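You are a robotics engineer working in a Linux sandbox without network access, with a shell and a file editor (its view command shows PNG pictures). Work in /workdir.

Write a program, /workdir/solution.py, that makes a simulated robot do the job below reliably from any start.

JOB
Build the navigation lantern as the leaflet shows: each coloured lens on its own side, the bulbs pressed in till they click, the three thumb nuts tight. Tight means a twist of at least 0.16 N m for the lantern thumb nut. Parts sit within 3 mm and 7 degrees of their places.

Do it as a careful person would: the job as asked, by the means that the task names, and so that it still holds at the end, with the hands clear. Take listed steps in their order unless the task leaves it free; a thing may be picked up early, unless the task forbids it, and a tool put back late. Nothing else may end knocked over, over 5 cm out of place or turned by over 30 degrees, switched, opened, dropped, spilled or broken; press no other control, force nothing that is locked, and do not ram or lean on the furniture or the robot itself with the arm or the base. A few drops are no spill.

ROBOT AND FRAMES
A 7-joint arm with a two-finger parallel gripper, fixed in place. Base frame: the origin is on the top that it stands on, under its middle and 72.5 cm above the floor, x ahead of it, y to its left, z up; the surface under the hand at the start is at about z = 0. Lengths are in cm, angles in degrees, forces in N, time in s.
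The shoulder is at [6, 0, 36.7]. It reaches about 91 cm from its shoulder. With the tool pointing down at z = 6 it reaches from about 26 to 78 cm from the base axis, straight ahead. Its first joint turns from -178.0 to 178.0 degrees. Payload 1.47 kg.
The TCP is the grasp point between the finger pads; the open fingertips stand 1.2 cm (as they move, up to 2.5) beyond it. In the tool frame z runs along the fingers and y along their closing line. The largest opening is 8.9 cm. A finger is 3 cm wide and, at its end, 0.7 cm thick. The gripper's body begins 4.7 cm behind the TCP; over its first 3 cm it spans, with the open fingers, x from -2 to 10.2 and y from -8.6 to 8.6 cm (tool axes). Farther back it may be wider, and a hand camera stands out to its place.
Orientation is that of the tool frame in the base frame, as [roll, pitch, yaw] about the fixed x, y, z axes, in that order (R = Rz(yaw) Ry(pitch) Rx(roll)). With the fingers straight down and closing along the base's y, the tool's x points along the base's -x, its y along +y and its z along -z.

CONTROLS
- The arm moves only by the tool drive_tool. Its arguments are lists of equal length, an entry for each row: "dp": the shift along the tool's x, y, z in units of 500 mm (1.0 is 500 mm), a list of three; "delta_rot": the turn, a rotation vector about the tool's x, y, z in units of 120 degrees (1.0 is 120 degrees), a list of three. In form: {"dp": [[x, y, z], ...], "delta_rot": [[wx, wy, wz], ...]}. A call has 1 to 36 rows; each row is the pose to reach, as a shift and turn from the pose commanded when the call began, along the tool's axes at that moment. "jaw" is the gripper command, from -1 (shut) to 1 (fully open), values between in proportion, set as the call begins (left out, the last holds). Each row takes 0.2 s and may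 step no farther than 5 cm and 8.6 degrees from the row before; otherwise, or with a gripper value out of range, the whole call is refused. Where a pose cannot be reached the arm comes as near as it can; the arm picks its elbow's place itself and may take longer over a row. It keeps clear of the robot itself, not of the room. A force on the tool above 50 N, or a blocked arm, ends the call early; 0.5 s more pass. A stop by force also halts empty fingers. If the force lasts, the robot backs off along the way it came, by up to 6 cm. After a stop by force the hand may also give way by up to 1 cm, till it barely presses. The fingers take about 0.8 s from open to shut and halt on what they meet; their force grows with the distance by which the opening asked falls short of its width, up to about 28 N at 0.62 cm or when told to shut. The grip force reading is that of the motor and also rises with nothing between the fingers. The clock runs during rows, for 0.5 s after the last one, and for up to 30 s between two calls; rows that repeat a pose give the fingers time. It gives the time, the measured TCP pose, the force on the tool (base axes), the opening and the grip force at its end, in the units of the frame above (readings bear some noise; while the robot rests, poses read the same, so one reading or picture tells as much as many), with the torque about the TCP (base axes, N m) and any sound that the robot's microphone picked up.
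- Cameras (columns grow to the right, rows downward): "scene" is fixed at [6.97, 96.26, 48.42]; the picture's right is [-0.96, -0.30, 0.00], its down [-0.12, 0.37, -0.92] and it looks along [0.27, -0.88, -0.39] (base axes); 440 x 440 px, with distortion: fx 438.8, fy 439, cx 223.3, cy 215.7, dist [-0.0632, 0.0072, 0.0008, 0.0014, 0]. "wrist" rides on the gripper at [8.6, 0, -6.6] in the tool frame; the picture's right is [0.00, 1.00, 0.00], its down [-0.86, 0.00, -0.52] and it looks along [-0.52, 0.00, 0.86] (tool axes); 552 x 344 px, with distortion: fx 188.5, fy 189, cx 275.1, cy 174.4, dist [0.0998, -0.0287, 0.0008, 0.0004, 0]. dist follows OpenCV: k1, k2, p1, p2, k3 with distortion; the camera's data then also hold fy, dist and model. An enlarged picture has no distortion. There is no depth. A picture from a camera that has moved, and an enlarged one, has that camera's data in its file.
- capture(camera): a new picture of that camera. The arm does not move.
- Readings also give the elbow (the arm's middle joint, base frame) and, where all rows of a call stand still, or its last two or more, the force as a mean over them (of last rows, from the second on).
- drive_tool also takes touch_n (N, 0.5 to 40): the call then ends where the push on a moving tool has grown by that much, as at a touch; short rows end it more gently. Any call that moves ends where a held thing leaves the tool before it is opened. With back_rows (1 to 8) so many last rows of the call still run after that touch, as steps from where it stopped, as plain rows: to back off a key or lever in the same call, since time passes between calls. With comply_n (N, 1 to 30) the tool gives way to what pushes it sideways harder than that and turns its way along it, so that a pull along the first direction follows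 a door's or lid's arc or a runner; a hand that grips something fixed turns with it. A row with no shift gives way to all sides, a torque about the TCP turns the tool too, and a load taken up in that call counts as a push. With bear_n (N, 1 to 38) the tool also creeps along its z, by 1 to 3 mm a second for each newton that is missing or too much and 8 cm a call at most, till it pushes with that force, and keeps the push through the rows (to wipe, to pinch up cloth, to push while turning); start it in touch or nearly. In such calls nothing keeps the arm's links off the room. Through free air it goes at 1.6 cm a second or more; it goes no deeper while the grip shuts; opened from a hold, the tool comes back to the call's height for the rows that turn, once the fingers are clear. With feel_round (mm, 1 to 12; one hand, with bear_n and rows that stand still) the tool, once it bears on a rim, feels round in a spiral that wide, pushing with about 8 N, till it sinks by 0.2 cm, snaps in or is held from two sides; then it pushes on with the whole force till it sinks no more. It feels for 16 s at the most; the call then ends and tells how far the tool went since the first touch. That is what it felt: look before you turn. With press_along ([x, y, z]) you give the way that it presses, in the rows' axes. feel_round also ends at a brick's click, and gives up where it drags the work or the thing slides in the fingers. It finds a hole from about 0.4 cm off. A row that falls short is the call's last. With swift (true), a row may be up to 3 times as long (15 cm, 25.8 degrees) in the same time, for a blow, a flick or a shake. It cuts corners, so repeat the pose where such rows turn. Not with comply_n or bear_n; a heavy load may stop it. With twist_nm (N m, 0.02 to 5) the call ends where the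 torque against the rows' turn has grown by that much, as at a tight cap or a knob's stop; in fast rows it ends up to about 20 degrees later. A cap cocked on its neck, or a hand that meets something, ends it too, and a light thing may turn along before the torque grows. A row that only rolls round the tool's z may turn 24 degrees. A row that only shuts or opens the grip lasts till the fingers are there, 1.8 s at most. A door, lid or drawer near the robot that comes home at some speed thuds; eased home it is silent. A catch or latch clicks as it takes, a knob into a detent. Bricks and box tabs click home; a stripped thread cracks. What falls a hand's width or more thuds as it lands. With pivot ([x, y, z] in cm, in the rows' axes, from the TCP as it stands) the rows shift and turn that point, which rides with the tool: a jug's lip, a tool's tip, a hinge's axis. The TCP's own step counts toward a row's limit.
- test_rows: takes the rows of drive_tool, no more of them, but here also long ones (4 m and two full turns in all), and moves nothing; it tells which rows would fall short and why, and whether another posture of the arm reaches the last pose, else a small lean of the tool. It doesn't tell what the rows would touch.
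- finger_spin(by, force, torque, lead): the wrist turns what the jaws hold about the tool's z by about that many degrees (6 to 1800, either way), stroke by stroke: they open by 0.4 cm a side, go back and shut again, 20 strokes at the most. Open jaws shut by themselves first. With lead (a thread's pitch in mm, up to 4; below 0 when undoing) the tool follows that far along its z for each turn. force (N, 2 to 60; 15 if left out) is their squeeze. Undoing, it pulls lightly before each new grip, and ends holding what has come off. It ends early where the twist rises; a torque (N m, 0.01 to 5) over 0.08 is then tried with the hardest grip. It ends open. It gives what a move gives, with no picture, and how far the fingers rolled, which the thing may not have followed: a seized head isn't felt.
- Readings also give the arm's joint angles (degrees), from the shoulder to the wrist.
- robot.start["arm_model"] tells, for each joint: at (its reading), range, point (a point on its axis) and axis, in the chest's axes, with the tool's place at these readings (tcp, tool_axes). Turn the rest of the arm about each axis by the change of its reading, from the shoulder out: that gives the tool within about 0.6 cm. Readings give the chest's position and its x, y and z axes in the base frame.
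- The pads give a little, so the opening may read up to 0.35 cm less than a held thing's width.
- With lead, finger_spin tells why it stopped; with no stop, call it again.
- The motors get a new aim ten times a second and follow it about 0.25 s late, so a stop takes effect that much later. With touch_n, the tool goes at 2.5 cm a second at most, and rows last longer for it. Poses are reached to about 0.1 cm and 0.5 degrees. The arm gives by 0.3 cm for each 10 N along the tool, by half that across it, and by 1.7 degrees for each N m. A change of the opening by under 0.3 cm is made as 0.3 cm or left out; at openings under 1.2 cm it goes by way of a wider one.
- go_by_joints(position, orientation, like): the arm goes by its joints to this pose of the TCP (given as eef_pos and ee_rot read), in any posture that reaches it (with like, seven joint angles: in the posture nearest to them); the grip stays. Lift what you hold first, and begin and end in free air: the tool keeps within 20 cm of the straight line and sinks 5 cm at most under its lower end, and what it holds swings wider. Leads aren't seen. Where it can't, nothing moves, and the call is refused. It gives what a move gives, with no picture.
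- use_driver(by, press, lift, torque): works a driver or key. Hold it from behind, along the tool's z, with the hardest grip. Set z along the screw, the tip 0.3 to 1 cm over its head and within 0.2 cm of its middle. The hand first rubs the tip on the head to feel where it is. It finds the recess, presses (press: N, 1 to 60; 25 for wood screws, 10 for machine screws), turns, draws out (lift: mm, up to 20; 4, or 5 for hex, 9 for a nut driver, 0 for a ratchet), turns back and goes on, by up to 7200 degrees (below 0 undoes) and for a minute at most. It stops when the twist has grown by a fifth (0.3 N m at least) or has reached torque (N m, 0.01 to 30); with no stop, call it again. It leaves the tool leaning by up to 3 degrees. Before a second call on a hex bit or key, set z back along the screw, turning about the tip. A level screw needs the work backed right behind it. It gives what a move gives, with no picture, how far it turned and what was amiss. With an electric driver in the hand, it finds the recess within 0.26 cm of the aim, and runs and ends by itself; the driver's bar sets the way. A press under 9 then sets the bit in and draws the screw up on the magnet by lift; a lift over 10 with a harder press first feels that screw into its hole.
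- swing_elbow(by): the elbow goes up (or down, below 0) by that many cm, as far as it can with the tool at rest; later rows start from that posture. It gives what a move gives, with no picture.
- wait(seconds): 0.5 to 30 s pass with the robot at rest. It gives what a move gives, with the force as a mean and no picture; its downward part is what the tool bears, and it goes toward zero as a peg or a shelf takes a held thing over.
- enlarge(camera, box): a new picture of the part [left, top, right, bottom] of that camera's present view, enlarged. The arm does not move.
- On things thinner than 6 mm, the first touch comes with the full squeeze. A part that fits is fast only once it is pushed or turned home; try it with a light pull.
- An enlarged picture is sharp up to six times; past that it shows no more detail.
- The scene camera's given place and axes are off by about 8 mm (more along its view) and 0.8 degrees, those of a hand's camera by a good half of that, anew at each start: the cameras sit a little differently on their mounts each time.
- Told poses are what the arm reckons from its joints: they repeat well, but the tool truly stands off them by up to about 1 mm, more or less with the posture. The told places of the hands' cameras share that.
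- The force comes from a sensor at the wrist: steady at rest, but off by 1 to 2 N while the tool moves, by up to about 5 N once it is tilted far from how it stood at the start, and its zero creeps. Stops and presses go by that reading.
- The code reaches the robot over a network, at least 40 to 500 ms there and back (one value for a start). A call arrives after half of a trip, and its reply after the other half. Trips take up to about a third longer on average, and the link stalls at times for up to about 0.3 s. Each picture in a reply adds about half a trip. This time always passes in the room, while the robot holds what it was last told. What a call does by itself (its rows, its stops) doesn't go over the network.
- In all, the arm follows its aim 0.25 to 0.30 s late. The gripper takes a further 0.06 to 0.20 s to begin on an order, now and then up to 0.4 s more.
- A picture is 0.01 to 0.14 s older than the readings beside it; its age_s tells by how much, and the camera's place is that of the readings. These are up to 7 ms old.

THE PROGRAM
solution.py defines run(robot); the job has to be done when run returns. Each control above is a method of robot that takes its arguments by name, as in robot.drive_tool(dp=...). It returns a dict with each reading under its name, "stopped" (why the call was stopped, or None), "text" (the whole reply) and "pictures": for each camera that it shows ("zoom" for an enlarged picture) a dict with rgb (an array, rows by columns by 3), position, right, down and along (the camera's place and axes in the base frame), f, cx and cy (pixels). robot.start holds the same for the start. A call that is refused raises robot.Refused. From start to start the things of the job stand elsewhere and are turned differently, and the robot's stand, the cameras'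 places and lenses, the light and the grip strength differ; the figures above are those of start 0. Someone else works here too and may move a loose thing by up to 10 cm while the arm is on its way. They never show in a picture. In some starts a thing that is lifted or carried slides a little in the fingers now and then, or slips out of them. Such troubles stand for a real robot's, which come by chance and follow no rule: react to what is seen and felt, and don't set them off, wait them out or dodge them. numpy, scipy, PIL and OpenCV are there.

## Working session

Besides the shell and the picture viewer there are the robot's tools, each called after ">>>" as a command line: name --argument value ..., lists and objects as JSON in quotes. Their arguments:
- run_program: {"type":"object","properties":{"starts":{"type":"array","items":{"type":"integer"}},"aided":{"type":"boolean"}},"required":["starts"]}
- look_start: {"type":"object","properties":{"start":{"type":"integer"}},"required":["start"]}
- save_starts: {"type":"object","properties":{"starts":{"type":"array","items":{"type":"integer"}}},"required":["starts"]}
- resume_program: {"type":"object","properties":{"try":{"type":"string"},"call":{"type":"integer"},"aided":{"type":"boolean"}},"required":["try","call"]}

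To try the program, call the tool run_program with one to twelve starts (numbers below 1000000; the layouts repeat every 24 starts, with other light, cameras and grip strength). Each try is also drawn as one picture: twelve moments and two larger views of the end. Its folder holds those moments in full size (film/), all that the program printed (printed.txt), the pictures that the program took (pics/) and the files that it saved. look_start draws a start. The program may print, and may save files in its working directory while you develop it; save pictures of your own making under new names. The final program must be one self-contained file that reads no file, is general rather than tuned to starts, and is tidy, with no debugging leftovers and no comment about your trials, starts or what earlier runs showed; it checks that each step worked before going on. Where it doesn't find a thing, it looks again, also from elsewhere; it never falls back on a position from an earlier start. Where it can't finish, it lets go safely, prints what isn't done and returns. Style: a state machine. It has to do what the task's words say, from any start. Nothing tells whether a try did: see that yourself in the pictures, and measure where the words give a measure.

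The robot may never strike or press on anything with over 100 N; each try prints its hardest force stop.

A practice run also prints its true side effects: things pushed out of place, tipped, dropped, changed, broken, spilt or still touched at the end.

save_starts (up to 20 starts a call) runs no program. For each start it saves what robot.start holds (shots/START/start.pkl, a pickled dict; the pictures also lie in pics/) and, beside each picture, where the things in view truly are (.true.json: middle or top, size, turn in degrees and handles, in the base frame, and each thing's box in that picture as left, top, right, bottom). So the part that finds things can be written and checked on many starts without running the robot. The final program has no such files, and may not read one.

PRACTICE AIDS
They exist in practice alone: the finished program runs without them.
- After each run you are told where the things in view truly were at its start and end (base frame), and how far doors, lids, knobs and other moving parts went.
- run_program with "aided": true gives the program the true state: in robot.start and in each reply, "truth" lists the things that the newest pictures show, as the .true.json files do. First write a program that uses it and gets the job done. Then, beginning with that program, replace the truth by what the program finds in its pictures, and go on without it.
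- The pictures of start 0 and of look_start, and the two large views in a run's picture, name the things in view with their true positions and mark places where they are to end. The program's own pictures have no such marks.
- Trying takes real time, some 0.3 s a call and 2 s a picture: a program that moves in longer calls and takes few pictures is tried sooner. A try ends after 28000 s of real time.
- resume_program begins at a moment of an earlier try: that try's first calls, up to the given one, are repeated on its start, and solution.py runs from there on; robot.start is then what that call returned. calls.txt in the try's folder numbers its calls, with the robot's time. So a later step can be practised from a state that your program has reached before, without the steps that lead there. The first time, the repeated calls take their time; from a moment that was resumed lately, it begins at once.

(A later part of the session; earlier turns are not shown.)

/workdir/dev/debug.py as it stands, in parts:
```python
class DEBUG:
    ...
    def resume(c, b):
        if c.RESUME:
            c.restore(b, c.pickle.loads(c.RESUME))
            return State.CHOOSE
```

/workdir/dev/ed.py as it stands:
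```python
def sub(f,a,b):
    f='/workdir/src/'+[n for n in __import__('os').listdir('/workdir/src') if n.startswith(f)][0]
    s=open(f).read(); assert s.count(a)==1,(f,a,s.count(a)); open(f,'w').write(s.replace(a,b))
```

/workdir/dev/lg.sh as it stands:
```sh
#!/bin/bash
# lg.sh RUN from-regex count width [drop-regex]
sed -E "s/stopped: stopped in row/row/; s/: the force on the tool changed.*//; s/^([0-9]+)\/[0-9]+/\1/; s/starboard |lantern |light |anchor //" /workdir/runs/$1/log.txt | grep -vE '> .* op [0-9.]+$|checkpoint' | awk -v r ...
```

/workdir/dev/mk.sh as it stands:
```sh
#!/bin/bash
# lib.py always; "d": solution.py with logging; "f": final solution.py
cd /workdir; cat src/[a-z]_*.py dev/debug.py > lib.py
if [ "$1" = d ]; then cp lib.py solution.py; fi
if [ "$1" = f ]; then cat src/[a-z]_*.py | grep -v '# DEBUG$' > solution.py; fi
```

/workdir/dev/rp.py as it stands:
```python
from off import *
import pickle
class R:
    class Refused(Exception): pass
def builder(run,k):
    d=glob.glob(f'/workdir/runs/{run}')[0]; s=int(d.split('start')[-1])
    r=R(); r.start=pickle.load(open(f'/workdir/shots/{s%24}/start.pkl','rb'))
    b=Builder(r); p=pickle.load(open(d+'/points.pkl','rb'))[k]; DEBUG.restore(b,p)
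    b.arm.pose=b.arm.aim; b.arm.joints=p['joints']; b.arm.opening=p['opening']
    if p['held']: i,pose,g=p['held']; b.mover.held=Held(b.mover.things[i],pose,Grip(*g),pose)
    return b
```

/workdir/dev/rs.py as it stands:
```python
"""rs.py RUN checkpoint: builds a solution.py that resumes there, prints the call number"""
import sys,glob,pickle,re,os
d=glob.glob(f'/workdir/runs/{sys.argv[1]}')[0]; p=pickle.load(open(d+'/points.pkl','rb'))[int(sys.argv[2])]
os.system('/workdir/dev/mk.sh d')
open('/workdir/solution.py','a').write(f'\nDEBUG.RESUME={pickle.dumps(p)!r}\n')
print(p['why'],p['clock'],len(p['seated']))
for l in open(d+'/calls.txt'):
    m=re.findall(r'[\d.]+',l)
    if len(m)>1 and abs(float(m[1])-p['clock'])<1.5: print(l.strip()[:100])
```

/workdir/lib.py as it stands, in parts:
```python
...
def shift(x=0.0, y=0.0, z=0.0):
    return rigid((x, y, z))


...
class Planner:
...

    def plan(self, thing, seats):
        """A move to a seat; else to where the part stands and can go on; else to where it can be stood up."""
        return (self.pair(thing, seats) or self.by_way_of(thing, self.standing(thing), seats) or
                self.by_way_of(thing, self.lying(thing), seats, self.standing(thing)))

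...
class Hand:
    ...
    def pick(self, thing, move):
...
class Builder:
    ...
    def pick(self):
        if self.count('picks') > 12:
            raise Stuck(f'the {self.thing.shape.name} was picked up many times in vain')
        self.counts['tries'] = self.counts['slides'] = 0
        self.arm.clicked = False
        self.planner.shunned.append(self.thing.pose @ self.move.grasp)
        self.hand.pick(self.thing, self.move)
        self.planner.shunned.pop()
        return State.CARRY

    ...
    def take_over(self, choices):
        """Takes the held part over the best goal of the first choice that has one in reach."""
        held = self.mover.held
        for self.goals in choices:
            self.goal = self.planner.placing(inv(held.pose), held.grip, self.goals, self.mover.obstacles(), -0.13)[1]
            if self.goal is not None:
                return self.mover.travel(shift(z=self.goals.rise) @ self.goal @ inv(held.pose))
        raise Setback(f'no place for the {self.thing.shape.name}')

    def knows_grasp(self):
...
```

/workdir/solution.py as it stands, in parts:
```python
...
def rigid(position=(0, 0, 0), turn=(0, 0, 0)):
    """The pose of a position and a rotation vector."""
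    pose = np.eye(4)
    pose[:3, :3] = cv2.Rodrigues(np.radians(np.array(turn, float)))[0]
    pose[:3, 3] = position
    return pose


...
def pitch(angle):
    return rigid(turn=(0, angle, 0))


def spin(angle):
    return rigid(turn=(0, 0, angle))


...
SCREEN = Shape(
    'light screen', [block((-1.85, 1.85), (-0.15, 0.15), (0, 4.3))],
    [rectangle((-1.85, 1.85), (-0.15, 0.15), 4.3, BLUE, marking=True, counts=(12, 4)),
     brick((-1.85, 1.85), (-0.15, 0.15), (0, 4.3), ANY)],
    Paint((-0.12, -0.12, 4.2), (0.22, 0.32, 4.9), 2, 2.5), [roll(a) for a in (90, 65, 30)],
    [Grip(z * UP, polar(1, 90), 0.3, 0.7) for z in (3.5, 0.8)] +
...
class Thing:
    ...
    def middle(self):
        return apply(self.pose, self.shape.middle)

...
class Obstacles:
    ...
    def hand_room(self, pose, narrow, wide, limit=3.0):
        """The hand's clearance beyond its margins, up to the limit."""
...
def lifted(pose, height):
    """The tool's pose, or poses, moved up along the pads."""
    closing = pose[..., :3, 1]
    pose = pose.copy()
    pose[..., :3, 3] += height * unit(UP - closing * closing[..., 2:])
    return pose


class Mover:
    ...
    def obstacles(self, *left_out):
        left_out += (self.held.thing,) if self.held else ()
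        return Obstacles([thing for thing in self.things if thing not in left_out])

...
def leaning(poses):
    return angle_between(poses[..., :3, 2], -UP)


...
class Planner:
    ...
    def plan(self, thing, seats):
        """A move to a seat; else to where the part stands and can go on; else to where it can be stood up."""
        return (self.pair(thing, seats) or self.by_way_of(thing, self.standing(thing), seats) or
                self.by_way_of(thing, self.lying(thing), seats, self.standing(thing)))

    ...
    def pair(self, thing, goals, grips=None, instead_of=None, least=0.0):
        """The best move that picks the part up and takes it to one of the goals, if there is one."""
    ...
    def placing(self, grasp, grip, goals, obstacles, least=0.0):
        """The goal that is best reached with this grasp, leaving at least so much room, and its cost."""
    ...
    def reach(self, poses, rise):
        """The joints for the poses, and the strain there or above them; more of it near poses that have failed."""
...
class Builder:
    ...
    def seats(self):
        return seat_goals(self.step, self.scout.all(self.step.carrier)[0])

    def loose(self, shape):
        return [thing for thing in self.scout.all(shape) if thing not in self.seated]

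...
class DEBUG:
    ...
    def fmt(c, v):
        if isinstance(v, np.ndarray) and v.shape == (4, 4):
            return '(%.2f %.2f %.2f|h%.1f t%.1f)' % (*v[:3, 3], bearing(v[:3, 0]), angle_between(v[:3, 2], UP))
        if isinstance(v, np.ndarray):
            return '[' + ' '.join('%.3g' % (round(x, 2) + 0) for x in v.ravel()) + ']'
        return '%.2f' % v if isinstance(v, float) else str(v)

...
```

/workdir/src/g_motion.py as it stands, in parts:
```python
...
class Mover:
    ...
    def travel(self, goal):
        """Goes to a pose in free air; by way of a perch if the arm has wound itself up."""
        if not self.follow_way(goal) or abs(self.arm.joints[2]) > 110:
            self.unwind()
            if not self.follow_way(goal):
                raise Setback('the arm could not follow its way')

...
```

```bash
cd /workdir; grep -nE "checkpoint|SETBACK|== CHOOSE" runs/032_start52/log.txt | head -32 | cut -c1-70 | tr '\n' ';'; echo; cat runs/032_start52/calls.txt | sed -n '1,3p' | cut -c1-150
```

```text
54:115/262 == CHOOSE 0;55:115/262 checkpoint 0;86:171/350 == CHOOSE 1;87:171/350 checkpoint 1;118:232/453 == CHOOSE 2;119:232/453 checkpoint 2;134:272/521 == CHOOSE 2;135:272/521 checkpoint 3;182:346/649 == CHOOSE 3;183:346/649 checkpoint 4;221:394/746 == CHOOSE 3;222:394/746 checkpoint 5;242:427/798 == CHOOSE 3;243:427/798 checkpoint 6;272:466/874 == CHOOSE 3;273:466/874 checkpoint 7;293:499/934 == CHOOSE 3;294:499/934 checkpoint 8;314:530/987 == CHOOSE 3;315:530/987 checkpoint 9;342:581/1070 == CHOOSE 4;343:581/1070 checkpoint 10;388:645/1187 == CHOOSE 5;389:645/1187 checkpoint 11;400:670/1217 SETBACK the fingers did not get down to the light screen;401:670/1217 checkpoint 12;403:673/1219 == CHOOSE 5;404:673/1219 checkpoint 13;412:692/1246 SETBACK the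 fingers did not get down to the light screen;413:692/1246 checkpoint 14;415:695/1249 == CHOOSE 5;416:695/1249 checkpoint 15;
1 1.3 s drive_tool
2 5.3 s go_by_joints
3 5.6 s enlarge
```

```bash
cd /workdir; python3 dev/rs.py 032_start52 11; echo "DEBUG.CAP=420" >> solution.py; sed -n '221,242p' runs/032_start52/log.txt | cut -c1-150
```

```text
choose 645.9 5
456 645.9 s go_by_joints
457 646.2 s enlarge
394/746 == CHOOSE 3
394/746 checkpoint 5
397/749 swing True True 23 off 0 [-61 -21 0 161 0 40 -1]
400/753 swing True True 54 off 0 [-51 -15 0 156 -13 44 -57]
400/755 #88 inspect light screen (20.36 -26.63 0.97|h-90.5 t0.8) 0.74 [0.74 0.74]
400/757 == PICK 3
407/762 swing True True 76 off 3 [-64 -3 0 156 8 37 21]
408/764 #89 last look light screen (20.42 -26.48 0.91|h-90.5 t0.0) 0.87 [0.03 0.14 0.01]
413/770 closed 0.28 0.30 lean 10.00
414/774 == CARRY 3
414/774 #90 in hand light screen (20.36 -26.48 5.43|h-91.0 t0.4) 0.79 0.81 0 [-0.01 0.05 -0.01] [0.25 0.37 0.55]
416/776 == SEAT 3
416/777 #91 in hand light screen (20.38 -26.63 5.43|h-90.4 t0.2) 0.81 0.81 0 [-0.01 0.05 -0.01] [0.14 0.36 0.47]
416/779 #92 sight cups (31.46 -19.08 0.05|h-0.3 t0.0) 0.88 [0.02 0.05 0] [0 0 -0.15]
419/782 lower to 2.00 with 4 at 2.02 [0.1 0.1 0.1]
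419/783 #93 in hand light screen (20.49 -26.51 2.96|h-90.0 t0.4) 0.79 0.79 0 [-0.01 0.06 -0.01] [0.1 0.26 0.49]
419/785 #94 sight cups (31.45 -19.07 0.04|h-0.2 t0.0) 0.88 [0.01 0.06 0] [0 0 -0.15]
421/787 lower to 1.70 with 4 at 1.68 [0 0 -0.1]
422/790 lower to 0.50 with 3 at 0.47 [0.2 0.1 0.1]
424/793    > [20.4 -26.2 6.24] F [0 0.2 0.5] op 0.28 stopped: stopped in row 2: the force on the tool changed by  stopped in row 2: the force on the t
424/793 lower to -0.15 with 3 at -0.01 [0 0.2 0.5]
427/798 == CHOOSE 3
```

>>> resume_program --try "032_start52" --call 457

```text
start 52: the program crashed; ended at 646 s after 0 calls; force stops 0; side effects: none; picture: runs/033_start52/film.png
truly, at the start (base frame, cm): lantern base middle [35.5, 5.6, 7.5], turned 89.0 degrees; red port lens middle [19.8, 23.3, 3.2], turned -92.0 degrees; light screen middle [20.5, -10.5, 3.1], turned -90.0 degrees; white stern lens middle [25.9, 23.6, 3.2], turned -92.0 degrees; light screen middle [20.5, -18.5, 3.1], turned -90.0 degrees; green starboard lens middle [20.3, 36.8, 3.2], turned -92.0 degrees; light screen middle [20.5, -26.5, 3.1], turned -90.0 degrees; middle deck middle [38.3, -13.2, 2.6], turned -90.0 degrees; round anchor lens middle [41.0, 23.5, 3.2], turned 73.0 degrees; lantern top middle [35.7, 39.9, 2.9], turned -78.0 degrees; lantern bulb middle [26.5, -9.5, 2.7], turned -90.0 degrees; lantern bulb middle [24.3, -6.1, 1.7], turned 0.0 degrees; lantern bulb middle [35.2, -28.4, 1.7], turned 143.0 degrees; lantern bulb middle [26.5, -27.5, 2.7], turned -90.0 degrees; lantern thumb nut middle [35.3, -24.0, 1.7], turned 7.0 degrees; lantern thumb nut middle [35.9, -33.5, 1.2], turned 177.0 degrees
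truly, at the end (base frame, cm): lantern base middle [35.5, 5.6, 7.5], turned 89.0 degrees; red port lens middle [19.8, 23.3, 3.2], turned -92.0 degrees; light screen middle [20.5, -10.5, 3.1], turned -90.0 degrees; white stern lens middle [25.9, 23.6, 3.2], turned -92.0 degrees; light screen middle [34.6, 8.1, 5.6], turned -68.0 degrees; green starboard lens middle [20.3, 36.8, 3.2], turned -92.0 degrees; light screen middle [38.2, 5.5, 5.6], turned 180.0 degrees; middle deck middle [38.2, -13.2, 2.6], turned -90.0 degrees; round anchor lens middle [41.0, 23.5, 3.2], turned 73.0 degrees; lantern top middle [35.7, 39.9, 2.9], turned -78.0 degrees; lantern bulb middle [32.7, 5.6, 5.2], turned 32.0 degrees; lantern bulb middle [24.3, -6.2, 1.7], turned -87.0 degrees; lantern bulb middle [37.1, 3.2, 5.2], turned -153.0 degrees; lantern bulb middle [37.1, 7.9, 5.2], turned -48.0 degrees; lantern thumb nut middle [35.2, -24.0, 1.7], turned 6.0 degrees; lantern thumb nut middle [35.9, -33.5, 1.2], turned 177.0 degrees
Traceback (most recent call last):
  File "solution.py", line 2027, in run
    Builder(robot).run()
    ~~~~~~~^^^^^^^
  File "solution.py", line 1736, in __init__
    self.mover = Mover(self.arm, Camera(robot, self.arm), [])
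                                 ~~~~~~^^^^^^^^^^^^^^^^^
  File "solution.py", line 650, in __init__
    first = robot.start['pictures']['wrist']
            ~~~~~~~~~~~~~~~~~~~~~~~^^^^^^^^^
KeyError: 'wrist'
```

```bash
cd /workdir; sed -n '182,342p' runs/032_start52/log.txt | grep -E 'in hand|closed|== (CHOOSE|PICK)|last look|sight|inspect' | cut -c1-140 | awk '!/sight cups/' | head -48
```

```text
346/649 == CHOOSE 3
353/661 #73 inspect light screen (20.36 -26.61 0.96|h-90.4 t0.8) 0.77 [0.77 0.77]
353/662 == PICK 3
361/673 #74 last look light screen (20.46 -26.44 0.91|h-90.3 t0.0) 0.87 [0.07 0.16 0.01]
366/680 closed 0.28 0.30 lean 10.00
367/685 #75 in hand light screen (20.39 -26.52 5.36|h-90.9 t0.5) 0.74 0.78 0 [0 0.07 -0.01] [0.26 0.56 0.53]
369/689 #76 in hand light screen (20.47 -26.65 5.44|h-90.3 t0.3) 0.73 0.77 0 [0.01 0.06 0] [0.16 0.43 0.57]
372/696 #78 in hand light screen (20.46 -26.50 3.00|h-89.7 t0.1) 0.78 0.79 0 [-0.04 0.07 -0.03] [0.15 0.4 0.49]
377/709 #80 in hand light screen (20.49 -26.49 2.90|h-90.2 t0.5) 0.77 0.77 0 [-0.04 0.07 -0.03] [0.14 0.25 0.44]
379/714 #82 in hand light screen (20.42 -26.71 2.97|h-90.1 t0.1) 0.73 0.73 0 [-0.04 0.07 -0.03] [0.07 0.3 0.38]
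384/724 #84 in hand light screen (20.49 -26.61 2.94|h-90.2 t0.2) 0.77 0.77 0 [-0.05 0.07 -0.03] [0.04 0.34 0.46]
386/730 #86 in hand light screen (20.42 -26.40 2.92|h-90.1 t0.1) 0.76 0.76 0 [-0.04 0.07 -0.03] [0.14 0.38 0.35]
394/746 == CHOOSE 3
400/755 #88 inspect light screen (20.36 -26.63 0.97|h-90.5 t0.8) 0.74 [0.74 0.74]
400/757 == PICK 3
408/764 #89 last look light screen (20.42 -26.48 0.91|h-90.5 t0.0) 0.87 [0.03 0.14 0.01]
413/770 closed 0.28 0.30 lean 10.00
414/774 #90 in hand light screen (20.36 -26.48 5.43|h-91.0 t0.4) 0.79 0.81 0 [-0.01 0.05 -0.01] [0.25 0.37 0.55]
416/777 #91 in hand light screen (20.38 -26.63 5.43|h-90.4 t0.2) 0.81 0.81 0 [-0.01 0.05 -0.01] [0.14 0.36 0.47]
419/783 #93 in hand light screen (20.49 -26.51 2.96|h-90.0 t0.4) 0.79 0.79 0 [-0.01 0.06 -0.01] [0.1 0.26 0.49]
427/798 == CHOOSE 3
433/810 #95 inspect light screen (20.40 -26.66 0.93|h-90.3 t0.2) 0.75 [0.75 0.75]
433/813 == PICK 3
441/820 #96 last look light screen (20.43 -26.56 0.90|h-90.3 t0.0) 0.86 [0.04 0.1 0]
445/826 closed 0.28 0.30 lean 10.02
447/831 #97 in hand light screen (20.31 -26.58 5.46|h-90.9 t0.5) 0.78 0.79 0 [-0.06 0.05 -0.04] [0.23 0.3 0.45]
449/835 #98 in hand light screen (20.50 -26.61 5.44|h-89.9 t0.2) 0.76 0.77 0 [-0.07 0.05 -0.05] [0.15 0.28 0.49]
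451/842 #100 in hand light screen (20.44 -26.56 2.94|h-89.9 t0.3) 0.78 0.78 0 [-0.06 0.05 -0.05] [0.11 0.35 0.48]
456/853 #102 in hand light screen (20.32 -26.58 2.96|h-90.2 t0.2) 0.76 0.77 0 [-0.06 0.06 -0.05] [0.2 0.36 0.18]
458/857 #104 in hand light screen (20.40 -26.62 2.96|h-90.4 t0.5) 0.78 0.79 0 [-0.06 0.06 -0.04] [0.07 0.28 0.38]
466/874 == CHOOSE 3
472/884 #106 inspect light screen (20.33 -26.78 0.97|h89.4 t0.2) 0.72 [0.72 0.72]
472/887 == PICK 3
479/894 #107 last look light screen (20.37 -26.69 0.90|h89.5 t0.0) 0.86 [0.04 0.1 0]
484/900 closed 0.28 0.30 lean 10.01
486/906 #108 in hand light screen (20.34 -26.72 5.49|h88.9 t0.3) 0.81 0.81 0 [-0.02 0.05 -0.01] [0.33 0.28 0.49]
487/909 #109 in hand light screen (20.40 -26.58 5.46|h89.9 t0.2) 0.78 0.79 0 [-0.02 0.06 -0.01] [0.31 0.18 0.46]
491/917 #111 in hand light screen (20.40 -26.51 2.90|h89.9 t0.6) 0.77 0.77 0 [-0.01 0.06 -0.01] [0.25 0.1 0.5]
499/934 == CHOOSE 3
505/943 #113 inspect light screen (20.37 -26.66 0.95|h89.6 t0.1) 0.73 [0.73 0.73]
505/944 == PICK 3
512/951 #114 last look light screen (20.38 -26.58 0.90|h89.6 t0.0) 0.86 [0.01 0.08 0]
516/957 closed 0.28 0.30 lean 10.03
518/963 #115 in hand light screen (20.33 -26.56 5.45|h89.1 t0.4) 0.78 0.79 0 [-0.03 0.05 -0.02] [0.25 0.32 0.47]
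520/966 #116 in hand light screen (20.45 -26.63 5.45|h89.6 t0.1) 0.76 0.77 0 [-0.03 0.05 -0.02] [0.31 0.39 0.49]
523/972 #118 in hand light screen (20.39 -26.53 2.96|h90.1 t0.1) 0.79 0.79 0 [-0.03 0.05 -0.03] [0.16 0.35 0.48]
530/987 == CHOOSE 3
537/996 #120 inspect light screen (20.36 -26.65 0.97|h89.6 t0.2) 0.73 [0.73 0.73]
```

```bash
cd /workdir/dev; cat > t31.py <<'E'
from rp import *
b=builder('032_start52',5); DEBUG.quiet=True
th=min(b.loose(SCREEN),key=lambda t:t.middle[1]); b.thing=th
th.pose=rigid((20.36,-26.63,0.97))@spin(-90.5)@pitch(0.8)
goals=b.seats(); m=b.planner.pair(th,goals); print(m and (DEBUG.fmt(m.grasp),m.grip,DEBUG.fmt(m.goal)))
m=b.planner.plan(th,goals); print(DEBUG.fmt(m.grasp),m.grip,DEBUG.fmt(m.goal), leaning(m.goal@m.grasp))
obs=b.mover.obstacles(th)
for g in goals.poses:
    e=g@m.grasp
    if leaning(e)<40: print(b.planner.reach(e[None],goals.rise), [round(obs.hand_room(lifted(e,h),0.3,1.3,0.4),2) for h in (0,.7,1.5,3,4.5,6,7.5,9,10.5,12)])
E
OMP_NUM_THREADS=1 python3 t31.py; cat >> rs.py <<'E'
print('last drive:',[l.strip() for l in open(d+'/calls.txt') if 'drive_tool' in l and float(l.split()[1])<=p['clock']+0.05][-1])
E
python3 rs.py 032_start52 11;  echo "DEBUG.CAP=420" >> ../solution.py; sed -n '380,390p' ../runs/032_start52/log.txt | cut -c1-140
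```

```text
('(-0.24 0.00 5.32|h-0.0 t170.0)', Grip(point=array([0. , 0. , 3.5]), closing=array([0., 1., 0.]), width=0.3, depth=0.7, cost=0.0, play=0.0), '(38.26 5.37 3.52|h179.2 t0.0)')
(-0.24 0.00 5.32|h-0.0 t170.0) Grip(point=array([0. , 0. , 3.5]), closing=array([0., 1., 0.]), width=0.3, depth=0.7, cost=0.0, play=0.0) (38.26 5.37 3.52|h179.2 t0.0) 10.000000000649905
(array([[  8.983,  11.293,   0.   , 149.99 ,   3.53 ,  28.614,   6.524]]), array([0.025])) [np.float64(-0.58), np.float64(-0.64), np.float64(-0.59), np.float64(0.31), 0.4, 0.4, 0.4, 0.4, 0.4, 0.4]
(array([[  -1.179,    9.467,    0.   ,  160.619,  -52.277,   -0.106, -128.11 ]]), array([1.232])) [np.float64(0.03), np.float64(0.13), np.float64(0.16), np.float64(0.16), np.float64(0.16), np.float64(0.15), np.float64(0.15), 0.4, 0.4, 0.4]
choose 645.9 5
456 645.9 s go_by_joints
457 646.2 s enlarge
last drive: 453 641.3 s drive_tool
632/1169 lower to 2.00 with 4 at 1.97 [0.2 0 -0.2]
634/1171 lower to 0.80 with 3 at 0.73 [0.2 -0.2 0]
635/1173 lower to -0.15 with 3 at -0.13 [-0.6 0.1 2.8]
639/1178 == CHECK 4
639/1178 #144 check light screen (34.48 7.95 3.47|h114.4 t0.5) 0.47 [0 -0.03 -0.05] 0.12
642/1182 swing True True 21 off 1 [16 -26 0 160 0 46 46]
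645/1186 swing True True 66 off 0 [21 -13 0 148 -5 54 -21]
645/1187 #145 inspect light screen (34.51 7.93 3.50|h112.0 t0.4) 0.53 [0 0.48 0.53]
645/1187 == CHOOSE 5
645/1187 checkpoint 11
649/1190 swing True True 48 off 0 [-27 -38 0 172 -6 55 -24]
```

```bash
cd /workdir/dev; cat > e53.py <<'E'
from ed import sub
sub('l_','''        held = self.mover.held
        for self.goals in choices:
            self.goal = self.planner.placing(inv(held.pose), held.grip, self.goals, self.mover.obstacles(), -0.13)[1]
''','''        held, least = self.mover.held, -0.13 if self.counts['picks'] < 2 else -0.25
        for self.goals in choices:
            self.goal = self.planner.placing(inv(held.pose), held.grip, self.goals, self.mover.obstacles(), least)[1]
''')
E
python3 e53.py; sed -i '$d' rs.py; cat >> rs.py <<'E'
open('/workdir/solution.py','a').write('''
def run(robot):
    if 'wrist' not in (robot.start.get('pictures') or {}): robot.start['pictures'] = robot.capture(camera='wrist')['pictures']
    Builder(robot).run()
''')
E
python3 rs.py 032_start52 11;  echo "DEBUG.CAP=330" >> ../solution.py
```

```text
choose 645.9 5
456 645.9 s go_by_joints
457 646.2 s enlarge
```

>>> resume_program --try "032_start52" --call 456

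```text
start 52: the program ran to its end; ended at 648 s after 2 calls; force stops 0; side effects: none; picture: runs/034_start52/film.png
truly, at the start (base frame, cm): lantern base middle [35.5, 5.6, 7.5], turned 89.0 degrees; red port lens middle [19.8, 23.3, 3.2], turned -92.0 degrees; light screen middle [20.5, -10.5, 3.1], turned -90.0 degrees; white stern lens middle [25.9, 23.6, 3.2], turned -92.0 degrees; light screen middle [20.5, -18.5, 3.1], turned -90.0 degrees; green starboard lens middle [20.3, 36.8, 3.2], turned -92.0 degrees; light screen middle [20.5, -26.5, 3.1], turned -90.0 degrees; middle deck middle [38.3, -13.2, 2.6], turned -90.0 degrees; round anchor lens middle [41.0, 23.5, 3.2], turned 73.0 degrees; lantern top middle [35.7, 39.9, 2.9], turned -78.0 degrees; lantern bulb middle [26.5, -9.5, 2.7], turned -90.0 degrees; lantern bulb middle [24.3, -6.1, 1.7], turned 0.0 degrees; lantern bulb middle [35.2, -28.4, 1.7], turned 143.0 degrees; lantern bulb middle [26.5, -27.5, 2.7], turned -90.0 degrees; lantern thumb nut middle [35.3, -24.0, 1.7], turned 7.0 degrees; lantern thumb nut middle [35.9, -33.5, 1.2], turned 177.0 degrees
truly, at the end (base frame, cm): lantern base middle [35.5, 5.6, 7.5], turned 89.0 degrees; red port lens middle [19.8, 23.3, 3.2], turned -92.0 degrees; light screen middle [20.5, -10.5, 3.1], turned -90.0 degrees; white stern lens middle [25.9, 23.6, 3.2], turned -92.0 degrees; light screen middle [34.6, 8.1, 5.6], turned -68.0 degrees; green starboard lens middle [20.3, 36.8, 3.2], turned -92.0 degrees; light screen middle [38.2, 5.5, 5.6], turned 180.0 degrees; middle deck middle [38.2, -13.2, 2.6], turned -90.0 degrees; round anchor lens middle [41.0, 23.5, 3.2], turned 73.0 degrees; lantern top middle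 [35.7, 39.9, 2.9], turned -78.0 degrees; lantern bulb middle [32.7, 5.6, 5.2], turned 32.0 degrees; lantern bulb middle [24.3, -6.2, 1.7], turned -87.0 degrees; lantern bulb middle [37.1, 3.2, 5.2], turned -153.0 degrees; lantern bulb middle [37.1, 7.9, 5.2], turned -48.0 degrees; lantern thumb nut middle [35.2, -24.0, 1.7], turned 6.0 degrees; lantern thumb nut middle [35.9, -33.5, 1.2], turned 177.0 degrees
Giving up: real time cap. Not done: light screen, green starboard lens, white stern lens, red port lens, middle deck, bulb, round anchor lens, lantern top, thumb nut, thumb nut, thumb nut, tightening the nuts.
```

```bash
cd /workdir; dev/lg.sh 034_start52 CHOOSE 50 170
```

```text
645 == CHOOSE 5
```

```bash
cd /workdir/dev; sed -i 's/^        if c.RESUME:$/        c.t0 = c.time.time()\n        if c.RESUME:/' debug.py; python3 rs.py 032_start52 11 >/dev/null;  echo "DEBUG.CAP=330" >> ../solution.py
```

```text
(no output)
```

>>> resume_program --try "032_start52" --call 456

```text
start 52: the program ran to its end; ended at 869 s after 140 calls; force stops 0; side effects: none; picture: runs/035_start52/film.png
truly, at the start (base frame, cm): lantern base middle [35.5, 5.6, 7.5], turned 89.0 degrees; red port lens middle [19.8, 23.3, 3.2], turned -92.0 degrees; light screen middle [20.5, -10.5, 3.1], turned -90.0 degrees; white stern lens middle [25.9, 23.6, 3.2], turned -92.0 degrees; light screen middle [20.5, -18.5, 3.1], turned -90.0 degrees; green starboard lens middle [20.3, 36.8, 3.2], turned -92.0 degrees; light screen middle [20.5, -26.5, 3.1], turned -90.0 degrees; middle deck middle [38.3, -13.2, 2.6], turned -90.0 degrees; round anchor lens middle [41.0, 23.5, 3.2], turned 73.0 degrees; lantern top middle [35.7, 39.9, 2.9], turned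 -78.0 degrees; lantern bulb middle [26.5, -9.5, 2.7], turned -90.0 degrees; lantern bulb middle [24.3, -6.1, 1.7], turned 0.0 degrees; lantern bulb middle [35.2, -28.4, 1.7], turned 143.0 degrees; lantern bulb middle [26.5, -27.5, 2.7], turned -90.0 degrees; lantern thumb nut middle [35.3, -24.0, 1.7], turned 7.0 degrees; lantern thumb nut middle [35.9, -33.5, 1.2], turned 177.0 degrees
truly, at the end (base frame, cm): lantern base middle [35.5, 5.6, 7.5], turned 89.0 degrees; red port lens middle [19.8, 23.3, 3.2], turned -92.0 degrees; light screen middle [34.5, 3.1, 5.6], turned -113.0 degrees; white stern lens middle [31.4, 5.6, 5.7], turned 89.0 degrees; light screen middle [34.6, 8.1, 5.6], turned -68.0 degrees; green starboard lens middle [38.2, 1.9, 5.7], turned -146.0 degrees; light screen middle [38.2, 5.5, 5.6], turned 180.0 degrees; middle deck middle [38.2, -13.2, 2.6], turned -90.0 degrees; round anchor lens middle [41.0, 23.5, 3.2], turned 73.0 degrees; lantern top middle [35.7, 39.9, 2.9], turned -78.0 degrees; lantern bulb middle [32.7, 5.6, 5.2], turned 32.0 degrees; lantern bulb middle [24.3, -6.2, 1.7], turned -88.0 degrees; lantern bulb middle [37.1, 3.2, 5.2], turned -153.0 degrees; lantern bulb middle [37.1, 7.9, 5.2], turned -48.0 degrees; lantern thumb nut middle [35.3, -24.0, 1.7], turned 6.0 degrees; lantern thumb nut middle [35.9, -33.5, 1.2], turned 177.0 degrees
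Giving up: real time cap. Not done: red port lens, middle deck, bulb, round anchor lens, lantern top, thumb nut, thumb nut, thumb nut, tightening the nuts.
```

```bash
cd /workdir; dev/lg.sh 035_start52 CHOOSE 50 170
```

```text
645 == CHOOSE 5
648 swing True True 52 off 1 [-31 -36 0 170 -3 55 -14]
651 swing True True 29 off 1 [-52 -19 0 160 9 58 17]
651 #0 inspect screen (20.36 -10.57 0.98|h-90.0 t0.5) 0.70 [0.7 0.7]
651 == PICK 5
656 refused [-84 -48 57 177 57 60 8] it found no way there; nothing moved
658 refused [-84 -48 57 177 57 60 8] it found no way there; nothing moved
658 refused [-77 -42 46 174 48 59 10] it found no way there; nothing moved
660 refused [-77 -42 46 174 48 59 10] it found no way there; nothing moved
660 swing True False 56 off 14 [-84 -48 57 177 57 60 8]
662 travel [-60 -36 27 180 34 45 24] [-84 -48 57 177 57 60 8]
662 refused [-84 -48 57 177 57 60 8] it found no way there; nothing moved
662 swing True False 30 off 30 [-84 -48 57 177 57 60 8]
664 #1 last look screen (20.40 -10.44 0.90|h-90.3 t0.0) 0.71 [0.03 0.14 0]
665    > [20.4 -10.3 10.7] F [0.2 0.2 -0.1] op 1.29 out of reach, approached as far as the arm can: row 1 (row 1: the arm would meet the robot's body; short by 0.5 cm and
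665 SETBACK the fingers did not get down to the screen
665 == RECOVER 5
668 == CHOOSE 5
673 swing True True 44 off 0 [-42 -36 0 170 4 56 16]
675 swing True True 31 off 0 [-21 -19 0 160 -8 59 -16]
675 #2 inspect screen (20.37 -10.60 1.01|h-89.9 t0.3) 0.48 [0.48 0.48]
675 == PICK 5
684 swing True True 83 off 1 [0 -56 -68 177 -55 58 -99]
685 #3 last look screen (20.41 -10.69 0.90|h-90.3 t0.1) 0.85 [0.03 -0.1 0]
690 closed 0.28 0.30 lean 9.98
691 == CARRY 5
691 #4 in hand screen (20.51 -10.70 5.40|h-90.5 t0.4) 0.62 0.62 0 [-0.01 0.04 -0.01] [-0.18 -0.11 0.04]
700 swing True True 229 off 3 [11 -23 0 158 -11 51 131]
700 == SEAT 5
700 #5 in hand screen (34.32 2.36 16.35|h66.8 t5.2) 0.42 0.66 1 [0.1 0.04 0.13] [-0.14 5 -0.08]
700 == CARRY 5
700 #6 in hand screen (34.33 2.35 16.36|h66.8 t5.3) 0.70 0.70 0 [0.01 0 0.01] [0.12 0.1 0.05]
705 swing True True 94 off 1 [-62 -9 1 166 -7 19 35]
706 == SEAT 5
706 #7 in hand screen (20.45 -26.64 5.46|h89.7 t0.1) 0.68 0.68 0 [-0.01 0.01 0] [0.06 -0.04 0.21]
706 #8 sight cups (31.43 -19.06 0.04|h-0.2 t0.0) 0.93 [-0.01 0.07 0] [0 0 -0.13]
709 lower to 2.00 with 4 at 2.02 [0 0.2 -0.1]
709 #9 in hand screen (20.43 -26.53 2.90|h89.8 t0.2) 0.62 0.64 0 [-0.01 0.01 0] [0.03 -0.05 0.18]
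709 #10 sight cups (31.43 -19.05 0.04|h-0.2 t0.0) 0.92 [-0.01 0.08 0] [0 0 -0.12]
711 lower to 1.70 with 4 at 1.79 [0.2 0 0.1]
713 lower to 0.50 with 3 at 0.54 [0.4 -0.1 0]
714    > [20.4 -26.7 6.84] F [-0.2 0.5 1.3] op 0.28 row 2
714 lower to -0.15 with 3 at 0.44 [-0.2 0.5 1.3]
717 == CHOOSE 5
723 swing True True 60 off 2 [-53 -12 0 153 -11 46 -45]
723 #11 inspect screen (20.38 -26.40 0.96|h-90.1 t0.4) 0.83 [0.83 0.83]
723 == PICK 5
730 swing True True 64 off 6 [-63 -4 0 156 7 37 20]
731 #12 last look screen (20.40 -26.30 0.90|h-90.3 t0.1) 0.87 [0.04 0.1 0]
736 closed 0.28 0.30 lean 10.02
```

```bash
cd /workdir/dev; cat > e54.py <<'E'
from ed import sub
sub('l_','''            if self.goal is not None:
                return self.mover.travel(shift(z=self.goals.rise) @ self.goal @ inv(held.pose))
''','''            if self.goal is not None:
                with self.planner.trying(self.goal @ inv(held.pose)):
                    return self.mover.travel(shift(z=self.goals.rise) @ self.goal @ inv(held.pose))
''')
sub('l_','''        self.planner.shunned.append(self.thing.pose @ self.move.grasp)
        self.hand.pick(self.thing, self.move)
        self.planner.shunned.pop()
''','''        with self.planner.trying(self.thing.pose @ self.move.grasp):
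            self.hand.pick(self.thing, self.move)
''')
sub('i_','''    def plan(self, thing, seats):''','''    @contextlib.contextmanager
    def trying(self, pose):
        """Shuns a pose of the tool from now on if what is done there fails."""
        self.shunned.append(pose)
        yield
        self.shunned.pop()

    def plan(self, thing, seats):''')
E
python3 e54.py; ./mk.sh d
```

```text
(no output)
```

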